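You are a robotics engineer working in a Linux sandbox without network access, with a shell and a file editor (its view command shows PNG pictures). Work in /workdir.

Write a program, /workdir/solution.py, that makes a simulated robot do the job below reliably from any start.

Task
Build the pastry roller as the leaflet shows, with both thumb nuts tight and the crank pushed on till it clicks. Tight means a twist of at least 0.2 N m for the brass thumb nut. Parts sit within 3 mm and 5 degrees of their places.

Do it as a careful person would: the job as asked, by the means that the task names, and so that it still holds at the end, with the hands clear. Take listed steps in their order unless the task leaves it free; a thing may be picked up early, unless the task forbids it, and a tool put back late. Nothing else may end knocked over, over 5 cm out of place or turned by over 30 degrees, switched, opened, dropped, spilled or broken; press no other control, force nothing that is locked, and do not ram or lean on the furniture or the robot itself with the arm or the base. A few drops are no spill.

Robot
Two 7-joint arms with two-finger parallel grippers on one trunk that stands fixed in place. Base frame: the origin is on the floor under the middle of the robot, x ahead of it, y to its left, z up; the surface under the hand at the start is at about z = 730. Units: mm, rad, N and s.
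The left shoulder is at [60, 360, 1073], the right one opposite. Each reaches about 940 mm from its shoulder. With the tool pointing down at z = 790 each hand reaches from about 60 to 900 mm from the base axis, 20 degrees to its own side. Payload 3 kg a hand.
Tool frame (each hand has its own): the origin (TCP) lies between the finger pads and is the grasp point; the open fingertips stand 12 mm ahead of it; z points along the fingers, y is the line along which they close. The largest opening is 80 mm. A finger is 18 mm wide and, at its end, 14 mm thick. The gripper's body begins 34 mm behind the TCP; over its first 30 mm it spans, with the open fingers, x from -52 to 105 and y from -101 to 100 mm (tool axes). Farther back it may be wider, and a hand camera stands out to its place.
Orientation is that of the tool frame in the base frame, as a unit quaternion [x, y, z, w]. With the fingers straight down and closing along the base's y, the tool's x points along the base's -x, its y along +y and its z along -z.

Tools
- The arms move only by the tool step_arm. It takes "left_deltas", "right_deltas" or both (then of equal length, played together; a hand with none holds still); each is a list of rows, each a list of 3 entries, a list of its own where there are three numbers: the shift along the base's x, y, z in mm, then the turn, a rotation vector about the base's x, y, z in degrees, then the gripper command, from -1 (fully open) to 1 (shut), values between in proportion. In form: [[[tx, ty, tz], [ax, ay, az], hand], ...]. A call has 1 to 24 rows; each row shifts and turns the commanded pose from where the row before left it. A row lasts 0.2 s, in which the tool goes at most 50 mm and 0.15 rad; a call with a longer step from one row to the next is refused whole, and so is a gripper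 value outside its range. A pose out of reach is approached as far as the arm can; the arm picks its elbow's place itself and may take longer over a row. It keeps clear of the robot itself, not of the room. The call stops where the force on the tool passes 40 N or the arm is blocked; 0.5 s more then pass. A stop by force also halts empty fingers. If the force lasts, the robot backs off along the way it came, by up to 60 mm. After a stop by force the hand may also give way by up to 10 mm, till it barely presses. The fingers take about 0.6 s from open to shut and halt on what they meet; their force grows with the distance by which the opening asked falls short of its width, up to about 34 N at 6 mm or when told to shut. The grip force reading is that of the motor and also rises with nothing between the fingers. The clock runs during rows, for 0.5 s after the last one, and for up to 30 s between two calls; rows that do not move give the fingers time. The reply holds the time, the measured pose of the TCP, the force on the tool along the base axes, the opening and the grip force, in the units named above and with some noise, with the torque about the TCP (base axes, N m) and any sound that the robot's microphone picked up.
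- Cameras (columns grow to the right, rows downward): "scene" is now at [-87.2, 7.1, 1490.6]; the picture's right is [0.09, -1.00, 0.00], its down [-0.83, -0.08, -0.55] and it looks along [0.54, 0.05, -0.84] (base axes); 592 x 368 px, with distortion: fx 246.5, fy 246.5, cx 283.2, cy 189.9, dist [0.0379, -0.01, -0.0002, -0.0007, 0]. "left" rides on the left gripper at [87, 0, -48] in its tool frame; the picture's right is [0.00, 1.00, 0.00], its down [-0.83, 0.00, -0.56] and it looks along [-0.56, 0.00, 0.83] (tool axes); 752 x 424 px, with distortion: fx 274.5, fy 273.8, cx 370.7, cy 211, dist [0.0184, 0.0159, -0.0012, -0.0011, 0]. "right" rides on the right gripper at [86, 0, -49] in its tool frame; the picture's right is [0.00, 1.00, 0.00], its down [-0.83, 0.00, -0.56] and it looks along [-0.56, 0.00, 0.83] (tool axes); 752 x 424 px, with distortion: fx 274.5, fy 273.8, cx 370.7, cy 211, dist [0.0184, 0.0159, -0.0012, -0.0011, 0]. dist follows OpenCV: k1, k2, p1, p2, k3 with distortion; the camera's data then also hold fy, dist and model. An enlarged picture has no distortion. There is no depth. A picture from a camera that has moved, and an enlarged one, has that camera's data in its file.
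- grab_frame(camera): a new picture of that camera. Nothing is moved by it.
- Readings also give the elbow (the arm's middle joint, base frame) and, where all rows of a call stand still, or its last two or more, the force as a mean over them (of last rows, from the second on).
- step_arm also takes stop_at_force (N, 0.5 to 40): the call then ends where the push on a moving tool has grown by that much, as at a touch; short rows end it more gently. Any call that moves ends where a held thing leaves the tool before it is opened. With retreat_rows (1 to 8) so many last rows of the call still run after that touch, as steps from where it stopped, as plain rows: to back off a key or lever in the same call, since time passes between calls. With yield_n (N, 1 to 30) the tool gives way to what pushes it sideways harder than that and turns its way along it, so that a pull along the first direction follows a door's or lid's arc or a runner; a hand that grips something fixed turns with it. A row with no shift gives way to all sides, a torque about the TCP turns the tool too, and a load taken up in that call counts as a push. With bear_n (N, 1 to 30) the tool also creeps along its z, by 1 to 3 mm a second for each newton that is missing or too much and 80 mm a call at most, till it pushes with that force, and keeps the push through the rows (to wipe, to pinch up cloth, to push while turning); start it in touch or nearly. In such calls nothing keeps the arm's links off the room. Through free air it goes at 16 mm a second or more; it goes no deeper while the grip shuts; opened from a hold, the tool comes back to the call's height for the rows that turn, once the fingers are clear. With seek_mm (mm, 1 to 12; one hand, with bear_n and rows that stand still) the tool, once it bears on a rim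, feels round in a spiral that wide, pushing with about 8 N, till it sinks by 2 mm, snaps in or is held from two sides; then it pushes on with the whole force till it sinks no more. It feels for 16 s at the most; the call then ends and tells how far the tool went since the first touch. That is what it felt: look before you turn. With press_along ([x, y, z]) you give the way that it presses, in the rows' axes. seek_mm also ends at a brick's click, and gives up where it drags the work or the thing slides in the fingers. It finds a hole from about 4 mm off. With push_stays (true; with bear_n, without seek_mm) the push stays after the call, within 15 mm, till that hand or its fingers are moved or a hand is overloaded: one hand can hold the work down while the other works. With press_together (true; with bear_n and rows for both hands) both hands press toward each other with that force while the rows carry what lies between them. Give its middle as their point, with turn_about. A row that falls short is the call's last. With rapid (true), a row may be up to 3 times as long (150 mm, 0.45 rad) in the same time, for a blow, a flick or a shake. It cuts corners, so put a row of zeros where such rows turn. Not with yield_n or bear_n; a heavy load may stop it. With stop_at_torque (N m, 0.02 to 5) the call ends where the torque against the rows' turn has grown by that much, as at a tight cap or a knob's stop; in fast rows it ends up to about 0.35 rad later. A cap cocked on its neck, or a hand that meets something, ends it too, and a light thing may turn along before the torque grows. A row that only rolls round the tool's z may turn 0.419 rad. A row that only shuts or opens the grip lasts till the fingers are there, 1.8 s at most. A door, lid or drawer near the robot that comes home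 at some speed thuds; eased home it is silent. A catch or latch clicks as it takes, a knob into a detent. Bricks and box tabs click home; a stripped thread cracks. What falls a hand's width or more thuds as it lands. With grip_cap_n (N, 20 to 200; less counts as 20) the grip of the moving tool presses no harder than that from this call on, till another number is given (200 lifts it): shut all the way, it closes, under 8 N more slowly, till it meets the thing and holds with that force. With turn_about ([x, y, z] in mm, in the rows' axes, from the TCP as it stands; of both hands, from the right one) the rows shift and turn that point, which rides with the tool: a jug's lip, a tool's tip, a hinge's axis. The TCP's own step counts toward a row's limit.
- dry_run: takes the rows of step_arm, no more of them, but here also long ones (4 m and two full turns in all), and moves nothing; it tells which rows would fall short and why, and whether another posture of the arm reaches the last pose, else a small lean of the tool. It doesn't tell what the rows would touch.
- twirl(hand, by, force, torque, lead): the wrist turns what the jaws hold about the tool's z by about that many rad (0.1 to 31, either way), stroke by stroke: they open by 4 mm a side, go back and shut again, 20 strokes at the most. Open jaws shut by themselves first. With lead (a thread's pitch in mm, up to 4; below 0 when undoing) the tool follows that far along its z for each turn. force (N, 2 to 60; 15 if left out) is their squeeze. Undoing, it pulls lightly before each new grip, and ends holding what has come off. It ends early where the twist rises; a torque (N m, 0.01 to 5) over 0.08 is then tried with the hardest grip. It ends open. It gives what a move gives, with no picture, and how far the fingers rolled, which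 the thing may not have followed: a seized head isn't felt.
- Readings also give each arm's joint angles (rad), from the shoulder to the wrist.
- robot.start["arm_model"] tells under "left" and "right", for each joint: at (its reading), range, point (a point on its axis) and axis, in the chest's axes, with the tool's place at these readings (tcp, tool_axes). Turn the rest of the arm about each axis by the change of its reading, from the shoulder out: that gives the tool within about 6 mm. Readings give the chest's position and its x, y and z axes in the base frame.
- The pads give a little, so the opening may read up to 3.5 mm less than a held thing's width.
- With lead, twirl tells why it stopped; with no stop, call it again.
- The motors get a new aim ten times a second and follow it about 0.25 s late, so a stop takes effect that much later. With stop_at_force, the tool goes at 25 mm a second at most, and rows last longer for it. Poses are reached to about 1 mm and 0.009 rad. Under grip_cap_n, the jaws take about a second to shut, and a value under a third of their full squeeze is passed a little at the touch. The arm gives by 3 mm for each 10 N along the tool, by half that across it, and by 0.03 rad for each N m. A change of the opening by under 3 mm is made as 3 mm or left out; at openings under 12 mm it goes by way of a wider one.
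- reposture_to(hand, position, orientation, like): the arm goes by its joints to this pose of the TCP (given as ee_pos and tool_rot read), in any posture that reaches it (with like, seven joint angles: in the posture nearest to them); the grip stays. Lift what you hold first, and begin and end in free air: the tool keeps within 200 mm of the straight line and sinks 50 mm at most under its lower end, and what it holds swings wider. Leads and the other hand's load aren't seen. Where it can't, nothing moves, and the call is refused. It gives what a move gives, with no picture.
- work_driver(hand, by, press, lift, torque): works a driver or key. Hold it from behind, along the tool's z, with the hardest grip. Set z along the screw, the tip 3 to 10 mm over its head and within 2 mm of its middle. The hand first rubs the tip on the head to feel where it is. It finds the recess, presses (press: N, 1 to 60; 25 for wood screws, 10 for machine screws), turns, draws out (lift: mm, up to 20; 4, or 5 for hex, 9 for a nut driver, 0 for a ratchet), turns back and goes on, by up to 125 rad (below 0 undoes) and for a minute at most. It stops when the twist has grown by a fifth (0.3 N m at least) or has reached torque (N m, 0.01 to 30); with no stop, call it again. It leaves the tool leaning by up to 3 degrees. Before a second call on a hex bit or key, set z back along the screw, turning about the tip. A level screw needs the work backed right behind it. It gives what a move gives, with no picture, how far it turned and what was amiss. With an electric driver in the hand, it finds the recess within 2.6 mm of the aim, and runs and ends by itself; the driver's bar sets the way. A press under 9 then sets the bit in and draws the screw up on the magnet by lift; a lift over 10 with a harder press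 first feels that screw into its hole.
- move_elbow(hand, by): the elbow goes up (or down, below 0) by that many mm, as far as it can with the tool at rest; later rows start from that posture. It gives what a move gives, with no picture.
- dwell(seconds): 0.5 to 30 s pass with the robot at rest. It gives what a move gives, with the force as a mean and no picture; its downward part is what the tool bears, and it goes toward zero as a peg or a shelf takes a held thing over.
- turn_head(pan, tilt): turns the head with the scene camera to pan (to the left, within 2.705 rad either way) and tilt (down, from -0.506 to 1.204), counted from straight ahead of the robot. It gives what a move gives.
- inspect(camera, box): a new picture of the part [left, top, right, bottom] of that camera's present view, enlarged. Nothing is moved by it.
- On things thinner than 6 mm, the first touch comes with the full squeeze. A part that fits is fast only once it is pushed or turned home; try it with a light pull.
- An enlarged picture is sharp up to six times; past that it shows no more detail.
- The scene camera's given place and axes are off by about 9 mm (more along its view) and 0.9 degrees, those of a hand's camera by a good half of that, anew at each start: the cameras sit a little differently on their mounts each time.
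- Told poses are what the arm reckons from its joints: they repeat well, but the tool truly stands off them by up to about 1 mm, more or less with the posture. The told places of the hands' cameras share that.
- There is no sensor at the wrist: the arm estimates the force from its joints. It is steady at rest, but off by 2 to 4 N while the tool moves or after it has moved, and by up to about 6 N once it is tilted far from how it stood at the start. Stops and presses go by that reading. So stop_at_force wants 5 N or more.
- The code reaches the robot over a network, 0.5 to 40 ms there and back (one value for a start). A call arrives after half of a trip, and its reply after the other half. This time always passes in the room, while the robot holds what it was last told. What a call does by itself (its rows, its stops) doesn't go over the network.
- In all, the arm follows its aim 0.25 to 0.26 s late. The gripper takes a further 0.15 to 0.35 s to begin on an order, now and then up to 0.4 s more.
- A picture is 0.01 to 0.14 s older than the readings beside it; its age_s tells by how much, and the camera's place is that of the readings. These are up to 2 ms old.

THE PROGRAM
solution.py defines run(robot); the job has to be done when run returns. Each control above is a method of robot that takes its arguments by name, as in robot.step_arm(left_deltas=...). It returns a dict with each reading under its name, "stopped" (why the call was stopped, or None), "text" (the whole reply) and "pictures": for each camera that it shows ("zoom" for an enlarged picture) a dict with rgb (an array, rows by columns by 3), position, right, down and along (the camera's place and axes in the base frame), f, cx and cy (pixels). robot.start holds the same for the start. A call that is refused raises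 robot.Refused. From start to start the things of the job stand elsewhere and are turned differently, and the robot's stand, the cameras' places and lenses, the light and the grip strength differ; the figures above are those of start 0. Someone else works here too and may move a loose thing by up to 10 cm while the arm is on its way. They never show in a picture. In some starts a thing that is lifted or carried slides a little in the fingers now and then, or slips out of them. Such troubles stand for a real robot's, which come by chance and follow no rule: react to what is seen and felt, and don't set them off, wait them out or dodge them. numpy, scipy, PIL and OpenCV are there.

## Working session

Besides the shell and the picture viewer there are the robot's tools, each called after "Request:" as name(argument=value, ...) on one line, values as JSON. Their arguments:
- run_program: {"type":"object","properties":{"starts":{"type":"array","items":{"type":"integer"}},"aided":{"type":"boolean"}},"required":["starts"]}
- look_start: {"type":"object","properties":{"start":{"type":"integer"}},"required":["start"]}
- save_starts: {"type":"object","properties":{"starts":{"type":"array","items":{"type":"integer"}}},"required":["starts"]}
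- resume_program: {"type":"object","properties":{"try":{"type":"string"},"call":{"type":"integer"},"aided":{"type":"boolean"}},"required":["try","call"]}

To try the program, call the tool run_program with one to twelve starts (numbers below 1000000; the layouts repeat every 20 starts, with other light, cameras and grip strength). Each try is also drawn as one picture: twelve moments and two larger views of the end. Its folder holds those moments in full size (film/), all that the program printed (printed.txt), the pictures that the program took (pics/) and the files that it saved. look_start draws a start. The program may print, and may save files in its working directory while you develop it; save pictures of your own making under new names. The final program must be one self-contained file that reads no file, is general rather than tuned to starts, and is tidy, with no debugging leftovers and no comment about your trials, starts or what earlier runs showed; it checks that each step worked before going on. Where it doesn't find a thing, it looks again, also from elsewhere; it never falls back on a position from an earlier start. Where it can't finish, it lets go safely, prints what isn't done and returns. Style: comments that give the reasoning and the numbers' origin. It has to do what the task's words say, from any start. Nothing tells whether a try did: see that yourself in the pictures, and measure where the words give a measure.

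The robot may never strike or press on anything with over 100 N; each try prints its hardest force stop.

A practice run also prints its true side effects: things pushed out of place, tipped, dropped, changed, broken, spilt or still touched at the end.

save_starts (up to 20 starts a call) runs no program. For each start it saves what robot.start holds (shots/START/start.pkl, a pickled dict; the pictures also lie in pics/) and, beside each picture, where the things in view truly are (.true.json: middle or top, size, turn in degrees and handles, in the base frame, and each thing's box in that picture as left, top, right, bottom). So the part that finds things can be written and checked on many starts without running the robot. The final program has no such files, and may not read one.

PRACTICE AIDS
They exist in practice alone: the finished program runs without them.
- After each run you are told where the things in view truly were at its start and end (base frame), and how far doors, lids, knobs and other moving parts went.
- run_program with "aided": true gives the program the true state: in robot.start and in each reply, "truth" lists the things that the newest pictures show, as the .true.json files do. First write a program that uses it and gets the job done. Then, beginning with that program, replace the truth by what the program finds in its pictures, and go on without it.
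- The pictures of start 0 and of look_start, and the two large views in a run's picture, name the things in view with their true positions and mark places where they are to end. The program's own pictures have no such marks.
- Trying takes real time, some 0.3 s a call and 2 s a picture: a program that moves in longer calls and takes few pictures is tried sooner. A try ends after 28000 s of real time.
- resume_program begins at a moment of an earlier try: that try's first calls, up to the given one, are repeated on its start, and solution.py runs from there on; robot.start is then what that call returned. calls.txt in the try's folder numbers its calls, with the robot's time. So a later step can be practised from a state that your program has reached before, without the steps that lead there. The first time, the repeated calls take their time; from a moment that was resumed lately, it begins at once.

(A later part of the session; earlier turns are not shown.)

```bash
cd /workdir && cat src/30_fit.py src/40_find.py
```

```text
# ---------------------------------------------------------------- pictures and edge fitting


EDGE = 0.6      # a step in square-root brightness that is half believed: some 13 grey levels at mid grey


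def hidden_by(solids, points, eye):
    out = np.zeros(len(points), bool)
    for shape, T in solids:
        back = inverse(T)
        out |= shape.hides(carry(back, points), carry(back, eye))
    return out


class View:
    """One undistorted picture, with the camera's pose as told and the mount that corrects it."""

    def __init__(self, picture, mount, blockers=()):
        self.rgb = picture["rgb"].astype(np.float32)
        self.f, self.centre = picture["f"], np.array([picture["cx"], picture["cy"]])
        axes = np.column_stack([picture["right"], picture["down"], picture["along"]])
        self.told = frame(picture["position"], Rotation.from_matrix(axes).as_matrix())
        self.mount, self.blockers, self.blurs, self.fields = mount, list(blockers), {}, {}
        self.size = np.array(self.rgb.shape[1::-1])

    @property
    def pose(self):
        return self.told @ self.mount

    def project(self, points):
        p = carry(inverse(self.pose), points)
        return self.centre + self.f * p[..., :2] / np.maximum(p[..., 2:], 1.0)

    def inside(self, uv, margin=2):
        return np.all((uv > margin) & (uv < self.size - 1 - margin), -1)

    def on_plane(self, uv, z):
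        pose = self.pose
        uv = np.asarray(uv, float)
        ray = np.concatenate([(uv - self.centre) / self.f, np.ones_like(uv[..., :1])], -1) @ pose[:3, :3].T
        return pose[:3, 3] + ray * (z - pose[2, 3]) / np.minimum(ray[..., 2:], -1e-3)

    def scale(self, point):
        """Pixels per mm at a point."""
        return self.f / max(carry(inverse(self.pose), point)[2], 1.0)

    def blurred(self, sigma):
        """Square-root brightness, which evens out the grain and shows the edges of dark parts."""
        level = max(0, round(2 * math.log2(max(sigma, 0.1) / 0.8)))
        if level not in self.blurs:
            self.blurs[level] = cv2.GaussianBlur(np.sqrt(self.rgb + 8), (0, 0), 0.8 * 2 ** (level / 2))
        return self.blurs[level], 0.8 * 2 ** (level / 2)

    def edge_field(self, sigma):
        """Per pixel, the doubled direction of the edge there; its length goes toward 1 for a clear edge."""
        image, sigma = self.blurred(sigma)
        if sigma not in self.fields:
            gy, gx = np.multiply(np.gradient(image, axis=(0, 1)), 2.5 * sigma)
            field = np.dstack([(gx * gx - gy * gy).sum(2), 2 * (gx * gy).sum(2)])
            field /= (gx * gx + gy * gy).sum(2, keepdims=True) + EDGE ** 2
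            field = cv2.GaussianBlur(field, (0, 0), sigma)
            field[[0, -1]] = field[:, [0, -1]] = 0
            self.fields[sigma] = field
        return self.fields[sigma]

    def hidden(self, points, others=()):
        return hidden_by(self.blockers + list(others), points, self.pose[:3, 3])

    def edges_of(self, shape, T, others=()):
        """The shape's visible edge points, their pixels and the edge's normals in the picture."""
        edges = shape.seen_from(carry(inverse(T), self.pose[:3, 3]))
        points = carry(T, edges[:, :3])
        uv = self.project(points)
        along = self.project(points + 0.1 * edges[:, 3:] @ T[:3, :3].T) - uv
        keep = self.inside(uv) & (np.linalg.norm(along, axis=1) > 0.02 * self.scale(T[:3, 3]))
        keep[keep] = ~self.hidden(points[keep], others)
        return points[keep], uv[keep], unit(along[keep])[:, ::-1] * [1, -1]


def sample(image, uv):
    uv = uv.astype(np.float32)
    return cv2.remap(image, uv[..., 0], uv[..., 1], cv2.INTER_LINEAR, borderMode=cv2.BORDER_REPLICATE)


class Match:
    """For each visible edge point of a shape, the picture's edge within reach mm of it."""

    def __init__(self, view, shape, T, reach, others=()):
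        points, uv, self.normal = view.edges_of(shape, T, others)
        self.view, self.local = view, carry(inverse(T), points)
        self.reach = max(reach * view.scale(T[:3, 3]), 2.0)
        self.found, self.weight, self.miss = uv, np.zeros(len(uv)), np.zeros(len(uv))
        if not len(uv):
            return
        image, sigma = view.blurred(self.reach / 6)
        offsets = np.linspace(-1.25, 1.25, 31) * self.reach
        across = uv[:, None] + offsets[None, :, None] * self.normal[:, None]
        along = 1.5 * sigma * self.normal[:, None, ::-1] * [1, -1]
        rows = [sample(image, across + k * along) for k in (-1, 0, 1)]
        # Slopes are scaled to the height of the step behind them; change along the edge counts against it.
        slope = np.linalg.norm(np.gradient(sum(rows) / 3, offsets, axis=1), axis=2) * 2.5 * sigma
        askew = np.linalg.norm(rows[2] - rows[0], axis=2) / 3 * 2.5
        slope = np.maximum(slope - 0.5 * askew, 0)
        peak = (slope[:, 1:-1] >= slope[:, :-2]) & (slope[:, 1:-1] > slope[:, 2:])
        strength = slope[:, 1:-1] ** 2 / (slope[:, 1:-1] ** 2 + EDGE ** 2)
        merit = peak * strength * slope[:, 1:-1] ** 0.3 * np.exp(-(offsets[1:-1] / self.reach) ** 2)
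        i, k = np.arange(len(uv)), merit.argmax(1) + 1
        a, b, c = slope[i, k - 1], slope[i, k], slope[i, k + 1]
        self.miss = offsets[k] + (offsets[1] - offsets[0]) * np.clip((a - c) / (2 * (a - 2 * b + c) - 1e-9), -1, 1)
        self.found = uv + self.miss[:, None] * self.normal
        self.weight = (peak * strength)[i, k - 1]

    def support(self):
        """Per point, how well an edge of the picture lies right on it."""
        return self.weight * np.exp(-(2 * self.miss / self.reach) ** 2)

    def equations(self, T):
        """Weighted misses in mm, and their change with the thing's pose and with the camera's mount."""
        pose, f = self.view.pose, self.view.f
        points = carry(T, self.local)
        p = carry(inverse(pose), points)
        miss = ((self.found - self.view.centre - f * p[:, :2] / p[:, 2:]) * self.normal).sum(1)
        weight = np.sqrt(self.weight) / (1 + (3 * miss / self.reach) ** 2)
        g = np.column_stack([self.normal, -(self.normal * p[:, :2]).sum(1) / p[:, 2]]) * weight[:, None]
        world = g @ pose[:3, :3].T
        return (weight * miss * p[:, 2] / f, np.hstack([world, np.cross(points - T[:3, 3], world)]),
                -np.hstack([g, np.cross(p, g)]))


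def nudged(T, step):
    return frame(T[:3, 3] + step[:3], spin(step[3:6]) @ T[:3, :3])


def gap_between(T, other):
    return np.r_[other[:3, 3] - T[:3, 3], rotvec(other[:3, :3] @ T[:3, :3].T)]


def fit(shape, T, views, reaches, trust, others=(), axes=np.eye(3)):
    """Pull a pose onto the pictures' edges. trust is how far, in mm and degrees about the given
    axes, the first pose may be off. Returns the pose and the share of its edges that are there."""
    first = T
    # Neighbouring edge points err together, so each counts as if it were 1 mm off.
    hold = np.diag(1 / (np.array(trust) * np.repeat([1, np.pi / 180], 3))) @ np.kron(np.eye(2), axes.T)
    for reach in reaches:
        matches = [Match(view, shape, T, reach, others) for view in views]
        for _ in range(4):
            parts = [m.equations(T) for m in matches]
            J = np.vstack([p[1] for p in parts] + [hold])
            miss = np.concatenate([p[0] for p in parts] + [hold @ gap_between(T, first)])
            T = nudged(T, np.linalg.solve(J.T @ J, J.T @ miss))
    return T, support(shape, T, views, others)


def support(shape, T, views, others=(), reach=1.5):
    """The share of the edges that are there. Those of the worst direction count for half,
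    as a long straight edge or a ribbed surface answers for one direction of any shape."""
    found, wanted = 0.0, 15.0
    for match in (Match(view, shape, T, reach, others) for view in views):
        n, there = match.normal, match.support()
        worst = np.linalg.eigvals(np.linalg.solve(n.T @ n + 2 * np.eye(2), (n.T * there) @ n)).real.min()
        found += (there.sum() + worst * len(n)) / 2
        wanted += len(n)
    return found / wanted


def search(shape, poses, radius, tolerance, views, others=()):
    """Slide each pose about on its level; return the shifted poses and how well each one's edges then fit."""
    steps = span(-radius, radius, 1.4 * tolerance)
    shifts = np.array([(x, y, 0) for x in steps for y in steps if math.hypot(x, y) <= 1.1 * radius])
    scores, counts = np.zeros((len(poses), len(shifts))), np.full(len(poses), 10.0)
    for view, (k, T) in itertools.product(views, enumerate(poses)):
        points, _, normal = view.edges_of(shape, T, others)
        if len(points):
            some = np.linspace(0, len(points) - 1, min(len(points), 90)).astype(int)
            nx, ny = normal[some].T
            field = view.edge_field(tolerance * view.scale(T[:3, 3]) / 2)
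            found = sample(field, view.project(points[some] + shifts[:, None]))
            scores[k] += found[..., 0] @ (nx * nx - ny * ny) + found[..., 1] @ (2 * nx * ny)
            counts[k] += len(some)
    return shifted(np.array(poses), shifts[scores.argmax(1)]), scores.max(1) / counts


def calibrate(shape, T, views):
    """Find a camera's mount, which its views share, along with the pose of a thing seen from many sides."""
    mount = views[0].mount
    for reach in (12, 12, 8, 8, 5, 3, 2, 2, 1.5, 1, 1):
        matches = [Match(view, shape, T, reach) for view in views]
        for _ in range(4):
            miss, by_pose, by_mount = (np.concatenate(p) for p in zip(*(m.equations(T) for m in matches)))
            J = np.hstack([by_pose, by_mount])
            step = np.linalg.solve(J.T @ J + 1e-3 * np.eye(12), J.T @ miss)
            T = nudged(T, step[:6])
            mount[:] = mount @ frame(step[6:9], spin(step[9:]))
    return T, min(support(shape, T, [view]) for view in views)

# ---------------------------------------------------------------- finding things

FLAT = (50, 50, 0.7, 0.3, 0.3, 30)      # how far a pose may give, in mm and degrees, when it rests on a level
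FREE = (20, 20, 10, 20, 20, 30)         # and when it may lean or hang anywhere
SEEN, SURE = 0.28, 0.45                 # shares of its edges with which a thing counts as there, and as beyond doubt


def plan_view(views, masks, points):
    """For each point, the share of the views that see it in which their mask is set there."""
    hits, seen = np.zeros(len(points)), np.zeros(len(points))
    for view, mask in zip(views, masks):
        uv = view.project(points)
        sees = view.inside(uv)
        sees[sees] = ~view.hidden(points[sees])
        u, v = uv[sees].round().astype(int).T
        hits[sees] += mask[v, u]
        seen += sees
    return hits / np.maximum(seen, 1)


def grid(xs, ys, z):
    return np.stack(np.broadcast_arrays(xs[:, None], ys[None], z), -1)


def largest_patch(views, masks, z):
    """The smallest rectangle round the largest patch of a mask on a level: its pose, y along its length, and sides."""
    cells = grid(np.arange(150, 1000, 4.0), np.arange(-700, 700, 4.0), z)
    share = plan_view(views, masks, cells.reshape(-1, 3)).reshape(cells.shape[:2])
    patches = cv2.morphologyEx((share > 0.4).astype(np.uint8), cv2.MORPH_OPEN, np.ones((3, 3), np.uint8))
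    count, labels, stats, _ = cv2.connectedComponentsWithStats(patches)
    if count < 2:
        return np.eye(4), np.zeros(2)
    centre, sides, yaw = cv2.minAreaRect(cells[labels == 1 + stats[1:, 4].argmax(), :2].astype(np.float32))
    yaw = (yaw + 90 * (sides[0] > sides[1]) + 90) % 180 - 90
    return frame((*centre, z), turn(Z, yaw)), np.sort(sides)


def colours(view):
    """Masks for the things' colours; light and dark are told against the board."""
    r, g, b = cv2.split(view.blurred(1)[0] ** 2)
    green = g > 1.12 * np.maximum(r, b)
    # Glare turns the red paint pink, but leaves its green and blue alike, unlike those of brass and wood.
    red = (r > 1.25 * g) & (g - b < 0.35 * (r - g))
    gold = (b < 0.72 * g) & ~green & ~red
    plain, grey = ~(green | red | gold), r + g + b
    grey /= np.median(grey[green] if green.mean() > 0.05 else grey)
    # Seen from straight above, a brass face mirrors the lamp and is all but white.
    return dict(green=green, red=red, gold=gold, brass=gold | (plain & (grey > 1.35)),
                light=plain & (grey > 0.8), dark=plain & (grey < 0.8))


def could_be_part(view, world):
    """Pixels over the board, and those of the steel bench, itself light or dark, near edges of several directions."""
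    scale = view.scale(view.on_plane(view.centre, BOARD_TOP))
    field = view.edge_field(0.8 * scale)
    field = cv2.resize(np.dstack([field, np.linalg.norm(field, axis=2)]), None, fx=0.25, fy=0.25, interpolation=cv2.INTER_AREA)
    field = cv2.GaussianBlur(field, (0, 0), 2 * scale)
    busy = cv2.resize(field[..., 2] - np.hypot(field[..., 0], field[..., 1]), tuple(view.size)) > 0.07
    points = view.on_plane(grid(*map(np.arange, view.size), 0)[..., :2].swapaxes(0, 1), BOARD_TOP)
    return (world.inside_board(points) > 2) | (busy & (world.inside_bench(points) > 0))


def find_board(views):
    T, sides = largest_patch(views, [colours(view)["green"] for view in views], BOARD_TOP)
    if np.abs(sides - (340, 800)).max() > 70:
        raise Trouble("the board wasn't found")
    return fit(BOARD, T, views, (20, 12, 8, 5), FLAT)[0]


def find_leaflet(views, board):
    """It stands behind the board and faces the robot."""
    poses = [board @ frame((245, y, 0), turn(Z, yaw) @ LEAFLET_LEAN) for y in range(-240, 241, 80) for yaw in range(-18, 19, 3)]
    poses, scores = search(LEAFLET, poses, 65, 6, views)
    if scores.max() < 0.3:
        raise Trouble("the leaflet wasn't found")
    return fit(LEAFLET, poses[scores.argmax()], views, (12, 8, 5), (50, 50, 2, 0.5, 0.5, 30))[0]


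def find_base(views):
    """It is the largest red thing; its label faces the robot."""
    centre = largest_patch(views, [colours(view)["red"] for view in views], BOARD_TOP + BASE_TOP)[0][:2, 3]
    poses = [frame((*centre, BOARD_TOP), turn(Z, yaw)) for yaw in range(-90, 91, 6)]
    poses, scores = search(BASE.shape, poses, 60, 6, views)
    if scores.max() < 0.2:
        raise Trouble("the base wasn't found")
    return fit(BASE.shape, poses[scores.argmax()], views, (10, 6, 4), FLAT)[0]


def follow_base(views, world, load=()):
    """Fit the base anew. If it isn't where it was, someone has moved it, by 100 mm at most."""
    level = frame((*world.base.place[:2], BOARD_TOP), turn(Z, heading(world.base.pose[:3, 0])))
    pose, edges = fit(BASE.shape, level, views, (5, 3, 2, 1.5), FLAT, world.solids(world.base) + list(load))
    if edges < SEEN:
        poses, scores = search(BASE.shape, [level @ frame(R=turn(Z, yaw)) for yaw in range(-45, 46, 5)], 110, 5, views, load)
        world.move_base(fit(BASE.shape, poses[scores.argmax()], views, (10, 6, 4), FLAT, load)[0])
        pose, edges = fit(BASE.shape, world.base.pose, views, (3, 2, 1.5), FLAT, world.solids(world.base) + list(load))
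    world.move_base(pose if edges > SEEN else level)
    if edges < SEEN:
        raise Trouble("the base isn't seen where it was")


def silhouette(view, solids, margin=0):
    """The pixels that the things cover."""
    mask = np.zeros(view.size[::-1], np.uint8)
    for shape, T in solids:
        for solid in shape.solids:
            points = carry(T, solid.skin(30 if isinstance(solid, Box) else 10))
            if carry(inverse(view.pose), points)[:, 2].min() > 10:
                hull = cv2.convexHull(view.project(points).round().astype(np.int32))
                cv2.fillConvexPoly(mask, hull, 1)
    return cv2.dilate(mask, np.ones((2 * margin + 1,) * 2, np.uint8)) > 0


def laid_flat(kind, T, world):
    """The nearest pose in which the thing rests on the level under it."""
    ways = [(T @ twin, rest) for twin in kind.twins for rest, _ in kind.rests]
    T, rest = max(ways, key=lambda way: way[0][2, :3] @ way[1][2, :3])
    up = T[:3, :3] @ rest[2, :3]
    R = Rotation.align_vectors([Z], [up])[0].as_matrix() @ T[:3, :3]
    return frame((*T[:2, 3], world.level(T[:3, 3]) + rest[2, 3]), R)


def settle(kind, T, views, world, reach, without=None):
    """Fit a loose thing. It rests flat, or else leans, unless the pictures clearly show that it doesn't."""
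    others = world.solids(without)
    free, edges = fit(kind.shape, T, views, (reach, reach, reach / 2, 1.5), FREE, others)
    flat, flat_edges = fit(kind.shape, laid_flat(kind, free, world), views, (3, 1.5, 1.5), FLAT, others)
    # Depth is what pictures tell worst, so a leaning thing is slid along the line of sight till it touches.
    skin = carry(free, kind.shape.skin)
    sight = np.mean([view.pose[:3, 3] for view in views], 0) - free[:3, 3]
    leaning = shifted(free, sight / sight[2] * (world.ground(skin, -2) - skin[:, 2]).max())
    leaning, leaning_edges = fit(kind.shape, leaning, views, (2, 1.5), (20, 20, 0.5, 5, 5, 30), others)
    propped = np.ptp(world.ground(skin)) > 0 or any(s.distance(carry(inverse(P), skin)).min() < 3 for s, P in others)
    pose, edges = max((flat, flat_edges), (leaning, leaning_edges - (0.04 if propped else 0.2)), (free, edges - 0.2), key=lambda f: f[1])
    if kind in (WOOD, STEEL):       # a roller's turn about its axis means nothing
        pose = pose @ frame(R=turn(Y, math.degrees(math.atan2(pose[2, 0], pose[2, 2]))))
    return pose, edges


def locate(kind, seed, radius, views, world, without=None):
    """The pose near a point that fits the pictures best, of all the ways in which the thing can lie."""
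    tolerance, others, found = max(2, kind.shape.radius / 20), world.solids(without), []
    rests = [(shifted(rest, world.level(seed) * Z), period) for rest, period in kind.rests]
    if abs(world.inside_board(seed)) < min(kind.shape.radius, 35):
        # A 58 mm block that has tipped over the board's 8 mm edge leans by 9 to 18 degrees.
        rests += [(shifted(frame(R=turn(X, 14)) @ rest, BOARD_TOP * Z), 360) for rest, _ in kind.rests[:2]]
    for rest, period in rests:
        about = frame(-carry(rest, kind.patch) * [1, 1, 0]) @ rest
        poses = [frame((*seed[:2], 0), turn(Z, yaw)) @ about for yaw in np.arange(0, period, 7.5)]
        poses, scores = search(kind.shape, poses, radius, tolerance, views, others)
        # Most parts look much the same after a half turn, so that is tried as well.
        found += [(scores[k], poses[k]) for k in [scores.argmax()] + [(scores.argmax() + 24) % 48] * (period == 360)]
    found.sort(key=lambda f: -f[0])
    fits = [settle(kind, T, views, world, 2.5 * tolerance, without) for score, T in found[:7] if score > 0.5 * found[0][0]]

    def explained(fitted):
        """A pose that accounts for more edges wins, such as that with the notch where it is seen."""
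        return (fitted[1] - 0.25) * sum(len(view.edges_of(kind.shape, fitted[0], others)[0]) for view in views)

    return max(fits, key=explained, default=(np.eye(4), 0))


def best_views(views, point):
    """Up to three views that have the point well inside them; all of one hand, as the arms disagree by some 2 mm."""
    seeing = [v for v in views if v.inside(v.project(point), 12) and not v.hidden(point[None])[0]]
    seeing.sort(key=lambda v: np.abs(2 * v.project(point) / v.size - 1).max())
    return [v for v in seeing if v.mount is seeing[0].mount][:3]


def find_parts(views, world, wanted):
    """Add the wanted number of each kind to the world, as far as the pictures show them."""
    cells = carry(world.board, grid(np.arange(-204, 300, 4.0), np.arange(-548, 549, 4.0), 14.0))
    masks, room = [colours(view) for view in views], [could_be_part(view, world) for view in views]
    doubtful = []
    for kind in PARTS:
        known = [silhouette(view, world.solids() + view.blockers + [(LEAFLET, world.leaflet)], 5) for view in views]
        share = plan_view(views, [m[kind.colour] & r & ~k for m, r, k in zip(masks, room, known)], cells.reshape(-1, 3))
        share = cv2.GaussianBlur(share.reshape(cells.shape[:2]), (0, 0), min(kind.shape.radius, 60) / 12)
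        found = []
        while wanted[kind] and len(found) < 8 and sum(f[1] > SURE for f in found) < wanted[kind] and share.max() > 0.1:
            seed = cells[np.unravel_index(share.argmax(), share.shape)]
            share[np.linalg.norm(cells - seed, axis=2) < min(kind.shape.radius, 40)] = 0
            near = best_views(views, seed)
            if near:
                T, edges = locate(kind, seed, min(0.6 * kind.shape.radius + 4, 30), near, world)
                inside = [(silhouette(v, [(kind.shape, T)]), masks[views.index(v)][kind.colour]) for v in near]
                tint = sum((a & b).sum() for a, b in inside) / (sum(a.sum() for a, _ in inside) + 1)
                if tint > 0.3 and world.inside_bench(T[:3, 3]) > 0 and all(np.linalg.norm((T - f[0])[:3, 3]) > 12 for f in found):
                    found.append((T, edges))
                    if edges > SURE:
                        share[kind.shape.distance(carry(inverse(T), cells)) < 12] = 0
                else:
                    found.append((np.eye(4), 0))
        for T, edges in sorted(found, key=lambda f: -f[1]):
            if edges > SURE and len(world.loose(kind)) < wanted[kind]:
                world.things.append(Thing(kind, T))
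            elif edges > SEEN:
                doubtful.append((edges, Thing(kind, T)))
    # A poor fit may be another part of the same colour, so these come last.
    for _, thing in sorted(doubtful, key=lambda d: -d[0]):
        if len(world.loose(thing.kind)) < wanted[thing.kind] and not world.overlaps(thing):
            world.things.append(thing)
```

```bash
cd /workdir && cat src/45_world.py src/50_arm.py src/60_hand.py
```

```text
# ---------------------------------------------------------------- what is known of the bench


class Trouble(Exception):
    """A step didn't work out; it may be tried again."""


class Thing:
    def __init__(self, kind, pose, built=False):
        self.kind, self.pose, self.built = kind, pose, built
        self.examined = False       # whether its pose comes from a close look

    @property
    def place(self):
        return self.pose[:3, 3]

    @property
    def skin(self):
        return carry(self.pose, self.kind.shape.skin)

    @property
    def solid(self):
        return self.kind.shape, self.pose


class World:
    """The board, the leaflet, the base and every part that lies about or is built in; not those in a hand."""

    def __init__(self):
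        self.board = self.leaflet = self.base = None
        self.things = []

    def loose(self, kind=None):
        return [t for t in self.things if not t.built and kind in (None, t.kind)]

    def solids(self, without=None):
        return [t.solid for t in self.things if t is not without]

    def overlaps(self, thing):
        return any(min(shape.distance(carry(inverse(T), thing.skin)).min(),
                       thing.kind.shape.distance(carry(inverse(thing.pose) @ T, shape.skin)).min()) < -3.5 for shape, T in self.solids())

    def move_base(self, pose):
        """What is built in goes with it."""
        change = pose @ inverse(self.base.pose)
        for thing in self.things:
            if thing.built:
                thing.pose = change @ thing.pose

    def inside_board(self, points):
        """How far points are inside the board's edge, seen from above."""
        p = np.abs(carry(inverse(self.board), points))
        return np.minimum(170 - p[..., 0], 400 - p[..., 1])

    def inside_bench(self, points):
        """The same for the bench, 1150 mm wide with the board in its middle and 35 mm from its front."""
        p = carry(inverse(self.board), points)
        return np.minimum(p[..., 0] + 205, 575 - np.abs(p[..., 1]))

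    def ground(self, points, margin=0.0):
        return np.where(self.inside_board(points) > -margin, BOARD_TOP, TABLE)

    def level(self, point):
        """The height of what a thing at this point rests on."""
        on_base = self.base and np.all(np.abs(carry(inverse(self.base.pose), point)[:2]) < (58, 94))
        return BOARD_TOP + BASE_TOP if on_base else float(self.ground(point))

    def off_leaflet(self, points):
        """At most the distance to the leaflet and to the space behind it, where its stand is."""
        p = carry(inverse(self.leaflet), points)
        return np.maximum(np.maximum(-p[..., 0], points[..., 2] - carry(self.leaflet, 297 * Z)[2]), np.abs(p[..., 1]) - 210)

    def off_walls(self, points):
        """The bench stands in a corner, with one wall at its right and one behind it."""
        p = carry(inverse(self.board), points)
        return np.minimum(p[..., 1] + 575, 475 - p[..., 0])

    def off_room(self, points):
        """Distance to the fixed things; the leaflet and the walls, less well known, count 8 mm nearer."""
        standing = np.minimum(self.off_leaflet(points), self.off_walls(points)) - 8
        return np.minimum(points[..., 2] - self.ground(points, 4), standing)

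    def gap(self, tools, opening, without=None, load=None):
        """For each tool pose, the least distance up to 25 mm between the hand or its load and anything but the one thing."""
        solids, probes = hand_solids(opening), carry(tools, hand_probes(opening, load))
        gaps = np.minimum(self.off_room(probes).min(1), 25.0)
        low, high, back = probes.min(1) - 25, probes.max(1) + 25, inverse(tools)
        for shape, T in self.solids(without):
            skin = carry(T, shape.skin)
            for k in np.flatnonzero((gaps > 0) & (low < skin.max(0)).all(1) & (high > skin.min(0)).all(1)):
                near = carry(back[k], skin[((skin > low[k]) & (skin < high[k])).all(1)])
                if len(near):
                    gaps[k] = min(gaps[k], *(s.distance(near).min() for s in solids))
                    if load:
                        gaps[k] = min(gaps[k], load[0].distance(carry(inverse(load[1]), near)).min())
        return gaps

# ---------------------------------------------------------------- the arms' kinematics


class Arm:
    """Postures of one arm, worked out from the model that the robot tells.

    Of the many postures for a tool pose only one is used: that with joints 3 and 5 nearest to zero,
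    which keeps the elbow upright and so away from the wall and the other arm.
    """

    STIFF = np.diag([0, 0, 1.0, 0, 1.0, 0, 0])
    # Balls around the links and their housings: foot, column, shoulder, upper arm, elbow, forearm (two),
    # wrist (two, side by side), last link (two) and hand.
    RADII = np.array([90, 70, 115, 80, 105, 80, 85, 62, 62, 60, 60, 105.0])

    def __init__(self, model, chest):
        self.at = np.array(model["at"])
        self.low, self.high = np.array(model["range"]).T
        self.points = carry(chest, model["point"])
        self.axes = unit(np.array(model["axis"]) @ chest[:3, :3].T)
        self.tool = chest @ frame(model["tcp"], Rotation.from_matrix(np.transpose(model["tool_axes"])).as_matrix())
        self.shoulder = self.points[0]

    def forward(self, q):
        """For a stack of postures: the tool's poses, and a point and the direction of each joint's axis."""
        T, points, axes = np.tile(np.eye(4), (len(q), 1, 1)), [], []
        for point, axis, change in zip(self.points, self.axes, (q - self.at).T[..., None, None]):
            points.append(T[:, :3, :3] @ point + T[:, :3, 3])
            axes.append(T[:, :3, :3] @ axis)
            K = np.zeros((4, 4))
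            K[:3] = np.column_stack([np.cross(np.eye(3), axis), np.cross(point, axis)])
            T = T @ (np.eye(4) + np.sin(change) * K + (1 - np.cos(change)) * (K @ K))
        return T @ self.tool, np.stack(points, 1), np.stack(axes, 1)

    def solve(self, tools):
        """The posture for each tool pose, and how far in rad it stays from the joints' ends (below 0: none)."""
        out = tools[:, :3, 3] - 207 * tools[:, :3, 2] - self.shoulder       # the wrist is 207 mm behind the TCP
        q = np.tile([0, 0.2, 0, 2.1, 0, 0.84, 0], (len(tools), 1))
        q[:, 0] = np.arctan2(out[:, 1], out[:, 0]) * np.sign(self.axes[0, 2])
        now, _, axes = self.forward(q)
        x = tools[:, :3, 0]
        q[:, 6] = np.arctan2((np.cross(now[:, :3, 0], x) * axes[:, 6]).sum(1), (now[:, :3, 0] * x).sum(1))
        q, reached = self.approach(q, tools, self.STIFF)
        q[:, 6] = (q[:, 6] - self.low[6]) % (2 * np.pi) + self.low[6]
        return q, self.slack(q, reached)

    def follow(self, q, tools):
        """Where short straight moves take the joints: the robot then turns them as little as it can."""
        q, reached = self.approach(q, tools, np.zeros((7, 7)))
        return q, self.slack(q, reached)

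    def slack(self, q, reached):
        return np.where(reached, np.minimum(q - self.low, self.high - q).min(1), -1.0)

    def approach(self, q, tools, stiff):
        for _ in range(30):
            now, points, axes = self.forward(q)
            # Lengths count in units of 300 mm, about a link, so that they weigh like the angles.
            miss = np.hstack([(tools - now)[:, :3, 3] / 300, rotvec(tools[:, :3, :3] @ now[:, :3, :3].transpose(0, 2, 1))])
            J = np.concatenate([np.cross(axes, now[:, None, :3, 3] - points) / 300, axes], 2)
            step = np.linalg.solve(J @ J.transpose(0, 2, 1) + 1e-4 * (stiff + np.eye(7)),
                                   J @ miss[..., None] - 1e-4 * (q @ stiff)[..., None])[..., 0]
            q = q + step / np.maximum(1, np.abs(step).max(1, keepdims=True) / 0.25)
            if np.abs(step).max() < 1e-3:
                break
        return q, np.abs(miss).max(1) < 2e-3

    def balls(self, q):
        tools, points, axes = self.forward(q)
        shoulder, elbow, wrist = (points[:, k] for k in (0, 3, 5))
        tip, along = tools[:, :3, 3], tools[:, :3, 2]
        return np.stack([shoulder - 270 * Z, shoulder - 140 * Z, shoulder, (shoulder + elbow) / 2, elbow,
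                         (2 * elbow + wrist) / 3, (elbow + 2 * wrist) / 3, wrist - 70 * axes[:, 5], wrist + 70 * axes[:, 5],
                         tip - 245 * along, tip - 155 * along, tip - 70 * along], 1)

# ---------------------------------------------------------------- moving and looking


class Hand:
    """One arm with its gripper and camera."""

    SLACK = 0.08        # rad kept from the joints' ends, where the robot would swing its elbow out
    LEAN = 62           # degrees from straight down beyond which the gripper's body would lie on the bench
    ROOM = 2.0          # mm kept from things when grasping: the errors of a picture and of a pose

    def __init__(self, robot, name, readings, world):
        self.robot, self.name, self.readings, self.world = robot, name, readings, world
        self.arm = Arm(readings["arm_model"][name], frame(readings["chest position"], np.transpose(readings["chest axes"])))
        self.side = 1 if name == "left" else -1
        self.home = self.arm.solve(frame((390, 400 * self.side + 20, 1200), downward(0))[None])[0][0]
        self.aim, self.opening, self.other = self.pose, 80.0, None
        self.stays = False                      # if not, it goes home whenever the other hand travels
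        self.held, self.grip = None, None       # the thing in the fingers, and its pose in the tool's frame
        self.failed = []                        # tool poses at which a grasp went wrong
        self.mount = np.eye(4)
        self.lens = View(readings["pictures"][name], self.mount)
        self.camera = inverse(self.pose) @ self.lens.told

    @property
    def pose(self):
        return frame(self.read("ee_pos"), Rotation.from_quat(self.read("tool_rot")).as_matrix())

    @property
    def load(self):
        return (self.held.kind.shape, self.grip) if self.held else None

    @property
    def grasp(self):
        return Grasp(inverse(self.grip), float(self.read("width")) + 1, 0)

    @property
    def holds(self):
        """No part is thinner than 7 mm where it is taken."""
        return self.opening == 0 and self.read("width") > 3

    def read(self, what):
        return np.array(self.readings[f"{self.name}_{what}"])

    def call(self, control, **arguments):
        try:
            reply = getattr(self.robot, control)(**arguments)
        except self.robot.Refused as why:
            raise Trouble(f"{control} was refused: {why}")
        self.readings.update(reply)
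        if self.held and "left the tool" in (reply.get("stopped") or ""):
            name, self.held, self.aim = self.held.kind.name, None, self.pose
            raise Trouble(f"the {name} has slipped out")
        return reply

    # ---- short straight moves

    def rows(self, target, step):
        shift, turning = np.split(gap_between(self.aim, target), 2)
        n = max(1, math.ceil(np.linalg.norm(shift) / step), math.ceil(np.linalg.norm(turning) / 0.1))
        return [[(shift / n).tolist(), np.degrees(turning / n).tolist(), 1 - self.opening / 40]] * n

    def move(self, target, step=25.0, feel=None):
        """Go straight to a pose. With feel, stop at a touch of that many N and tell whether there was one."""
        rows, options = self.rows(target, step), {"stop_at_force": feel} if feel else {}
        for first in range(0, len(rows), 24):
            reply = self.call("step_arm", **{f"{self.name}_deltas": rows[first:first + 24]}, **options)
            if reply["stopped"]:
                self.aim = self.pose
                if feel and "as much as was asked" in reply["stopped"]:
                    return True
                raise Trouble(reply["stopped"])
        self.aim = target
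        if np.linalg.norm(self.pose[:3, 3] - target[:3, 3]) > 10:
            self.aim = self.pose
            raise Trouble(f"the {self.name} hand didn't get where it was sent")
        return False

    def correct(self, wanted):
        """Bring the measured pose to the wanted one, whatever the arm sags under its load."""
        self.move(nudged(self.aim, gap_between(self.pose, wanted)), 10)

    def set_opening(self, width):
        """0 shuts with the full squeeze."""
        self.opening = min(width, 80.0)
        self.move(self.aim)

    # ---- longer ways, joint by joint

    def arm_gap(self, q):
        """For each posture, the room left between the links and the furniture, the roller and the robot itself."""
        balls, radii = self.arm.balls(q), Arm.RADII
        others = self.other.arm.balls((self.other.read("joint angles") if self.other.stays else self.other.home)[None])
        apart = lambda a, b: np.linalg.norm(a[:, :, None] - b[:, None], axis=3)
        gaps = [(apart(balls[:, 3:], others) - radii[3:, None] - radii).min((1, 2)) - 15,
                (apart(balls[:, 7:], balls[:, :3]) - radii[7:, None] - radii[:3]).min((1, 2)) + 15]
        if self.world.leaflet is not None:
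            gaps.append((self.world.off_room(balls[:, 3:-1]) - radii[3:-1]).min(1))
        if self.world.base:
            frame_box = Box((-30, 30), (-105, 85), (0, LONG_ROD))
            gaps.append((frame_box.distance(carry(inverse(self.world.base.pose), balls[:, 3:-1])) - radii[3:-1]).min(1))
        return np.min(gaps, 0)

    def postures(self, tools):
        """A posture for each tool pose and its cost: infinite without one, higher near the joints' ends."""
        q, slack = self.arm.solve(tools)
        return q, self.posture_cost(q, slack)

    def posture_cost(self, q, slack):
        cost = 0.15 / np.maximum(slack, 0.01) + 0.5 * (q[:, [2, 4]] ** 2).sum(1) + 0.5 * np.maximum(q[:, 1], 0) ** 2
        return np.where((slack > self.SLACK) & (self.arm_gap(q) > 0), cost, np.inf)

    def straight(self, stages, opening, without=None):
        """Rate straight moves, given as stacks of poses from first to last: the first postures, and the costs."""
        lean = lean_of(stages[0])
        gaps, q, cost = np.where(lean < self.LEAN, 25.0, 0), np.zeros((len(lean), 7)), np.full(len(lean), np.inf)
        for tools in stages[::-1]:
            ok = gaps > self.ROOM
            if ok.any():
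                gaps[ok] = np.minimum(gaps[ok], self.world.gap(tools[ok], opening, without))
        ok = gaps > self.ROOM
        if ok.any():
            q[ok], first = self.postures(stages[0][ok])
            last = self.posture_cost(*self.arm.follow(q[ok], stages[-1][ok]))
            cost[ok] = np.maximum(first, last) + 4 / gaps[ok] + (lean[ok] / 25) ** 2
        return q, cost

    def gap(self, tools):
        return self.world.gap(tools, float(self.read("width")), load=self.load)

    def free_between(self, a, b, stair=False):
        """Whether the hand keeps 12 mm from everything; near the way's ends, nearly as much as it has there.

        On a stair, which is short and straight, it need only come no nearer than it was at first.
        """
        q = span(a, b, 0.03)
        if self.arm_gap(q).min() < min(self.arm_gap(q[:1])[0], 0) - 3:
            return False
        gaps = self.gap(self.arm.forward(q)[0])
        along = np.linalg.norm(q - a, axis=1)
        needed = min(gaps[0], 5) if stair else np.minimum(gaps[0] + 40 * along, gaps[-1] + 40 * along[::-1])
        return bool(np.all(gaps > np.minimum(12, needed - 1)))

    def stairs(self, q):
        """Postures over this one, ever higher and at last drawn toward the home pose."""
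        tool = self.arm.forward(q[None])[0][0]
        outward = unit((tool[:3, 3] - self.arm.shoulder) * [1, 1, 0])
        inward = (self.arm.shoulder + 450 * outward - tool[:3, 3]) * [1, 1, 0]
        steps = [q]
        for rise, drawn in ((30, 0), (60, 0), (100, 0), (140, 0.05), (180, 0.1), (230, 0.3), (290, 0.6)):
            if tool[2, 3] + rise < 1150:
                for share in (drawn, drawn + 0.3):
                    higher, slack = self.arm.follow(steps[-1][None], shifted(tool, [rise * Z + share * inward]))
                    if slack[0] > 0.03 and self.free_between(steps[-1], higher[0], True):
                        steps.append(higher[0])
                        break
        return steps

    def way_to(self, goal):
        """A free way: up some stairs, across, perhaps by way of the home pose, and down again.

        It crosses as low as it can, but over the rods' height, in case a thing has been moved meanwhile.
        """
        start = self.read("joint angles")
        tools = self.arm.forward(np.array([start, goal]))[0]
        near = np.linalg.norm((tools[0] - tools[1])[:2, 3]) < 30 and np.abs(start - goal).max() < 0.4
        if (near or self.is_high(start) and self.is_high(goal)) and self.free_between(start, goal):
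            return [goal]
        up, down = self.stairs(start), self.stairs(goal)
        low = [[0 if self.is_high(q) else 30 - 4 * k for k, q in enumerate(stairs)] for stairs in (up, down)]
        pairs = sorted(itertools.product(range(len(up)), range(len(down))), key=lambda p: low[0][p[0]] + low[1][p[1]] + sum(p))
        for middle, (i, j) in itertools.product(([], [self.home]), pairs):
            across = [up[i], *middle, down[j]]
            if all(self.free_between(a, b) for a, b in zip(across, across[1:])):
                return self.straightened(up[:i + 1]) + across[1:] + self.straightened(down[j::-1])
        raise Trouble(f"the {self.name} arm has no free way")

    def is_high(self, q):
        lowest = carry(self.arm.forward(q[None])[0][0], hand_probes(self.opening, self.load))[:, 2].min()
        return lowest > BOARD_TOP + LONG_ROD + 5

    def straightened(self, way):
        kept, i = [], 0
        while i < len(way) - 1:
            i = next(j for j in range(len(way) - 1, i, -1) if j == i + 1 or self.free_between(way[i], way[j]))
            kept.append(way[i])
        return kept

    def travel(self, goal):
        """Go to a posture, in stages short enough for the robot to take them as they were checked."""
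        if not self.other.stays:
            self.other.park()
        # Till the furniture is found, the hands stay over the leaflet's top.
        for q in self.way_to(goal) if self.world.leaflet is not None else [goal]:
            for stage in span(self.read("joint angles"), q, 2.0)[1:]:
                self.reposture(stage)

    def reposture(self, q):
        tool = self.arm.forward(q[None])[0][0]
        reply = self.call("reposture_to", hand=self.name, position=tool[:3, 3].tolist(), like=q.tolist(),
                          orientation=Rotation.from_matrix(tool[:3, :3]).as_quat().tolist())
        self.aim = self.pose if reply["stopped"] else tool
        if reply["stopped"]:
            raise Trouble(reply["stopped"])

    def park(self):
        if np.abs(self.read("joint angles") - self.home).max() > 0.3:
            stays, self.other.stays = self.other.stays, True
            try:
                self.travel(self.home)
            finally:
                self.other.stays = stays

    # ---- pictures

    def picture(self, points=None):
        """An undistorted picture, enlarged as far as the points allow, up to four times."""
        lens, tool = self.lens, self.pose
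        lens.told = tool @ self.camera
        low, high = np.zeros(2), lens.size.astype(float)
        if points is not None:
            uv = np.clip(lens.project(points), 0, lens.size)
            half = lens.size * np.clip(((np.ptp(uv, axis=0) + 16) / lens.size).max(), 0.25, 1) / 2
            middle = np.clip((uv.min(0) + uv.max(0)) / 2, half, lens.size - half)
            low, high = middle - half, middle + half
        box = [*np.maximum(low, 0).tolist(), *np.minimum(high, lens.size).tolist()]
        reply = self.call("inspect", camera=self.name, box=box)
        fingers = Shape(hand_solids(float(self.read("width")))[:7], step=50.0)
        return View(reply["pictures"]["zoom"], self.mount, [(fingers, tool)])

    def look_at_load(self, more=()):
        """Find how the thing sits in the fingers; the picture also takes in the further points."""
        if not self.holds:
            raise Trouble(f"the {self.held.kind.name} has slipped out")
        shape, tool = self.held.kind.shape, self.pose
        view = self.picture(np.vstack([carry(tool @ self.grip, shape.skin), *more]))

        def fitted(x, z, degrees):
            # The pads centre it and square it up; between them it can slide and tip.
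            slid = tool @ frame((x, 0, z), turn(Y, degrees)) @ self.grip
            return fit(shape, slid, [view], (4, 3, 2, 1.5), (6, 0.5, 6, 1.5, 12, 1.5), self.world.solids(), tool[:3, :3])

        pose, edges = fitted(0, 0, 0)
        if edges < SURE:
            slides = itertools.product((-6, 0, 6), (0, 6), (-24, -12, 0, 12, 24))
            pose, edges = max([(pose, edges + 0.03)] + [fitted(*slide) for slide in slides], key=lambda f: f[1])
        if edges < SEEN:
            raise Trouble(f"the {self.held.kind.name} isn't seen in the fingers")
        self.grip = inverse(tool) @ pose
        return view

    def vantages(self, point, distances, leans):
        """Free postures from which the camera looks at a point: postures, tool poses and costs.

        With a lean of 34 degrees the camera looks straight down.
        """
        tools = []
        for distance, yaw, lean in itertools.product(distances, range(0, 360, 20), leans):
            R = downward(yaw, lean)
            tools.append(frame(point - R @ carry(self.camera, distance * Z), R))
        tools = np.array(tools)
        q, cost = self.postures(tools)
        keep = np.isfinite(cost)
        keep[keep] = self.gap(tools[keep]) > 15
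        return q[keep], tools[keep], cost[keep]

    def views_of(self, points, count, distances=(190,), leans=(10, -5), apart=1.5, without=None):
        """Pictures of the points from that many sides; apart is how unlike they need be, with 1.5 for 65 degrees."""
        centre, some = points.mean(0), points[::1 + len(points) // 40]
        q, tools, cost = self.vantages(centre, distances, leans)
        if len(q) < count:
            raise Trouble(f"the {self.name} camera can't get there")
        for k, eye in enumerate((tools @ self.camera)[:, :3, 3]):
            cost[k] += 8 * hidden_by(self.world.solids(without), some, eye).mean()
        cost += 0.3 * np.abs(q - self.read("joint angles")).sum(1)
        keys = np.column_stack([tools[:, :3, :3].reshape(-1, 9), np.linalg.norm(tools[:, :3, 3] - centre, axis=1) / 100])
        chosen, views = [cost.argmin()], []
        while len(chosen) < count:
            unlike = np.linalg.norm(keys[:, None] - keys[chosen], axis=2).min(1)
            chosen.append(np.where(unlike > 0, np.minimum(unlike, apart) - 0.3 * cost, -np.inf).argmax())
        while chosen:
            self.travel(q[chosen.pop(np.abs(q[chosen] - self.read("joint angles")).sum(1).argmin())])
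            views.append(self.picture(points))
        return views

    def view_down(self, point, distance, half_sides):
        """A picture from as nearly straight above as can be, its long side across the robot."""
        q, tools, cost = self.vantages(point, (distance,), (34, 20, 5, -10))
        if not len(q):
            return []
        cameras = tools @ self.camera
        cost += 20 * cameras[:, 2, 2] + 3 * np.abs(cameras[:, 0, 0]) + 0.3 * np.abs(q - self.read("joint angles")).sum(1)
        self.travel(q[cost.argmin()])
        return [self.picture(point + np.array([(a, b, 0) for a in (-1, 1) for b in (-1, 1)]) * (*half_sides, 0))]
```

```bash
cd /workdir && cat src/70_plan.py
```

```text
# ---------------------------------------------------------------- the leaflet's steps, and plans for them


class Step:
    """One part's place, in the base's frame.

    places: the poses that count as in place. way: the side from which the part comes in.
    looks: how far out on that side it is lined up by eye; at the first it is clear of the roller.
    let_go: how far out it may be let go.
    """

    def __init__(self, kind, side, places, looks, let_go, way=Z):
        self.kind, self.name, self.thing, self.done = kind, f"{side} {kind.name}".strip(), None, False
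        self.places = np.array([place @ twin for place in places for twin in kind.twins])
        self.looks, self.let_go, self.way = looks, let_go, way
        self.tried = None       # the hand that last brought a part to it

    def outward(self, world):
        return world.base.pose[:3, :3] @ self.way

    def miss(self, pose, world):
        """How far a part is out along its way and off to the side, in mm, and by how many degrees it is askew."""
        local = inverse(world.base.pose) @ pose
        off = local[:3, 3] - self.places[0, :3, 3]
        axes = [self.kind.axis] if self.kind.axis is not None else [X, Y]
        askew = min(max(angle(local[:3, :3] @ a, place[:3, :3] @ a) for a in axes) for place in self.places)
        return off @ self.way, np.linalg.norm(np.cross(off, self.way)), askew

    def sought(self, views, world):
        """The pose, at the place or on the way to it, that fits the pictures best, and the share of its edges there."""
        shape, others, base = self.kind.shape, world.solids(self.thing), world.base.pose
        place = base @ self.places[0]
        if self.kind is CRANK:
            place = max((place @ frame(R=turn(Y, a)) for a in range(0, 360, 3)), key=lambda T: support(shape, T, views, others, 4))
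        poses = shifted(place, np.arange(0, self.looks[0] - 13, 2.0)[:, None] * self.outward(world))
        pose = max(poses, key=lambda T: support(shape, T, views, others, 2.5))
        trust = np.where(np.r_[self.way, self.way] == 0, (0.7, 0.7, 0.7, 2, 2, 2), 4)
        return fit(shape, pose, views, (3, 2, 1.5), trust, others, base[:3, :3])

    def stages(self, tools, world):
        return [shifted(tools, out * self.outward(world)) for out in span(self.looks[0], self.let_go, 20)]


def leaflet_steps():
    """The steps in the leaflet's order; the two of one picture come in either order."""
    over_rods = LONG_ROD + 13

    def blocks(kind, bottom):
        # 15 mm down both rods a block can only slide home; the hand can't follow it there for the rods.
        middle = bottom + kind.shape.skin[:, 2].max()
        return [Step(kind, side, [frame((0, y, middle), turn(Z, 90))], [over_rods - bottom], SHORT_ROD - 15 - bottom)
                for side, y in (("left", 70), ("right", -70))]

    def between(kind, axle):
        # A roller has 1 mm of play at each end, so it is lined up again 6 mm over the blocks.
        return [Step(kind, "", [frame((0, 0, axle))], [over_rods + 20 - axle, 26], 1)]

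    wood, steel, plate = BASE_TOP + 28, BASE_TOP + 28 + 41.5, BASE_TOP + 28 + 41.5 + 26
    # A nut slips 9 mm over the rod's tip before its thread takes, 11 mm short of the plate.
    nuts = [Step(NUT, side, [frame((x, y, plate + 15.5))], [over_rods - plate - 5.5], 12)
            for side, x, y in (("left", -20, 70), ("right", 20, -70))]
    # The crank goes 17.5 mm over the shaft. It is pushed on lying level and then swings down by itself.
    level = [frame((0, -86, steel), turn(Y, side + roll)) for side in (0, 180) for roll in (-20, -10, 0, 10, 20)]
    return [blocks(SEAT, BASE_TOP), between(WOOD, wood), blocks(SPACER, wood), between(STEEL, steel), blocks(COVER, steel),
            [Step(PLATE, "", [frame((0, 0, plate))], [over_rods - plate], 1)], nuts, [Step(CRANK, "", level, [26], 4, -Y)]]


class Way:
    """A way to take a thing, and, once planned, the step that it goes to or None if it is only laid elsewhere."""

    BACK = 45       # mm before the grasp, where the hand looks once more

    def __init__(self, hand, thing, grasp, opening, posture, cost):
        self.hand, self.thing, self.grasp, self.opening, self.posture, self.cost = hand, thing, grasp, opening, posture, cost
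        self.step = None


def ways_to_take(hand, thing):
    ways = []
    for width in {g.width for g in thing.kind.grasps}:
        grasps = [g for g in thing.kind.grasps if g.width == width]
        for spare, worse in ((16, 0), (8, 1)):
            if grasps:
                tools = thing.pose @ np.array([g.pose for g in grasps])
                q, cost = hand.straight([backed(tools, d) for d in (Way.BACK, 20, 0)], width + spare, thing)
                for failed in hand.failed:
                    cost += 4 * (np.abs((tools - failed) * [20, 20, 20, 1]).max((1, 2)) < 8)
                ways += [Way(hand, thing, g, width + spare, p, c + g.cost + worse) for g, p, c in zip(grasps, q, cost) if c < np.inf]
                grasps = [g for g, c in zip(grasps, cost) if c == np.inf]
    return ways


def cheapest(hand, tools, costs, openings, stages, without=None, most_lean=Hand.LEAN):
    """Of many tool poses, with costs so far, the best for a straight move: its index, first posture and whole cost."""
    leans = lean_of(tools)
    least = costs + (leans / 25) ** 2
    order = [k for k in least.argsort() if leans[k] < most_lean]
    best = (None, None, np.inf)
    for chunk in (np.array(order[k:k + 96]) for k in range(0, min(len(order), 2000), 96)):
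        if least[chunk[0]] + 1 > best[2]:
            break
        for opening in set(openings[chunk]):
            some = chunk[openings[chunk] == opening]
            q, cost = hand.straight(stages(tools[some]), opening, without)
            k = (cost + costs[some]).argmin()
            if cost[k] + costs[some[k]] < best[2]:
                best = some[k], q[k], cost[k] + costs[some[k]]
    return best


def plan_seating(hand, step, grasps, costs, without=None):
    """The best of these grasps for putting a part in: its index, the part's place, the posture before it, the cost."""
    world, n = hand.world, len(step.places)
    tools = (world.base.pose @ step.places)[None] @ np.array([g.pose for g in grasps])[:, None]
    openings = np.repeat([g.width + 12 for g in grasps], n)
    # A hand that leans by more than 35 degrees has its camera too low or too steep to line the part up.
    k, q, cost = cheapest(hand, tools.reshape(-1, 4, 4), np.repeat(costs, n), openings,
                          lambda T: step.stages(T, world), without, 35)
    return (None, None, None, cost) if k is None else (k // n, step.places[k % n], q, cost)


def free_spots(world, thing):
    """A few roomy spots on the board, well within both arms' reach; the rollers' chocks take up its left end."""
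    radius = thing.kind.shape.radius
    spots = carry(world.board, grid(span(radius - 165, 165 - radius, 25), span(radius - 395, 170 - radius, 25), 0).reshape(-1, 3))
    skins = np.vstack([t.skin[::4] for t in world.things if t is not thing])
    room = np.linalg.norm(spots[:, None, :2] - skins[:, :2], axis=2).min(1) - radius
    cost = np.where(room > 5, 60 / np.clip(room, 5, 100), np.inf) + np.linalg.norm(spots[:, :2] - (500, -150), axis=1) / 200
    chosen = []
    while len(chosen) < 4 and cost.min() < np.inf:
        chosen.append((spots[cost.argmin()], cost.min()))
        cost[np.linalg.norm(spots - chosen[-1][0], axis=1) < 70] = np.inf
    return chosen


def plan_laying(hand, thing, step, grasps, costs):
    """The best of these grasps for laying a thing down as near as can be to how it is built in.

    Returns the grasp's index, the thing's pose, the posture over it and the cost.
    """
    kind, world, lies = thing.kind, hand.world, []
    rests = {(rest @ twin)[2].round(2).tobytes(): rest @ twin for rest, _ in kind.rests for twin in kind.twins}.values()
    for (k, grasp), rest, tilt in itertools.product(enumerate(grasps), rests, (0, -10, 10)):
        # Let go 10 degrees off, a block or a nut still drops on the face that is down.
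        R = turn(rest[:3, :3] @ grasp.pose[:3, 1], tilt) @ rest[:3, :3]
        lean = lean_of(frame(R=R) @ grasp.pose)
        if lean < Hand.LEAN:
            upset = math.degrees(math.acos(np.clip((step.places[:, 2, :3] @ rest[2, :3]).max(), -1, 1)))
            lies.append((costs[k] + upset / 7 + abs(tilt) / 10 + (lean / 25) ** 2, k, R, (lean / 25) ** 2))
    options = []
    for cost, k, R, counted in sorted(lies, key=lambda lie: lie[0]):
        lie = frame(-(kind.shape.skin @ R[2]).min() * Z, R)
        corners = hand_probes(grasps[k].width + 12)
        # Where the fingertips would touch down first, the thing is let go up to 5 mm over the board.
        drop = max(0, Hand.ROOM + 0.2 - carry(lie @ grasps[k].pose, corners)[:, 2].min())
        if drop < 5 and len(options) < 12:
            options.append((cost - counted + drop / 3, k, shifted(lie, drop * Z)))
    options = [(cost + extra, k, frame(spot, turn(Z, yaw)) @ lie)
               for (spot, extra), (cost, k, lie), yaw in itertools.product(free_spots(world, thing), options, range(0, 360, 20))]
    if not options:
        return None, None, None, np.inf
    costs, ks, poses = map(np.array, zip(*options))
    # Turned as it will be built in, it needs the least of the wrist afterwards.
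    costs += 1.5 - np.einsum("aij,bij->ab", poses[:, :3, :3], step.places[:, :3, :3]).max(1) / 2
    tools, openings = poses @ np.array([grasps[k].pose for k in ks]), np.array([grasps[k].width + 12 for k in ks])
    i, q, cost = cheapest(hand, tools, costs, openings, lambda T: [shifted(T, up * Z) for up in (30, 0)], thing)
    return (None, None, None, cost) if i is None else (ks[i], poses[i], q, cost)


def plan(hands, things, steps):
    """The best way to get one of the things into one of the steps, or else nearer to that."""
    direct, ways = [], [ways for thing in things for hand in hands if (ways := ways_to_take(hand, thing))]
    for some, step in itertools.product(ways, steps):
        if step.kind is CRANK:      # only on its hub can it be pushed, and only the right arm is on that side
            some = [w for w in some if w.grasp.cost == 0 and w.hand.side < 0]
        if some:
            k, _, _, cost = plan_seating(some[0].hand, step, [w.grasp for w in some], [w.cost for w in some], some[0].thing)
            if k is not None:
                direct.append((cost, some[k], step))
    if direct:
        _, way, way.step = min(direct, key=lambda d: d[0])
        return way
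    aside = [(*plan_laying(some[0].hand, some[0].thing, steps[0], [w.grasp for w in some], [w.cost for w in some]), some) for some in ways]
    k, _, _, cost, some = min(aside, key=lambda a: a[3], default=(None,) * 5)
    if k is None:
        raise Trouble(f"no hand can get at the {steps[0].kind.name}")
    return some[k]
```

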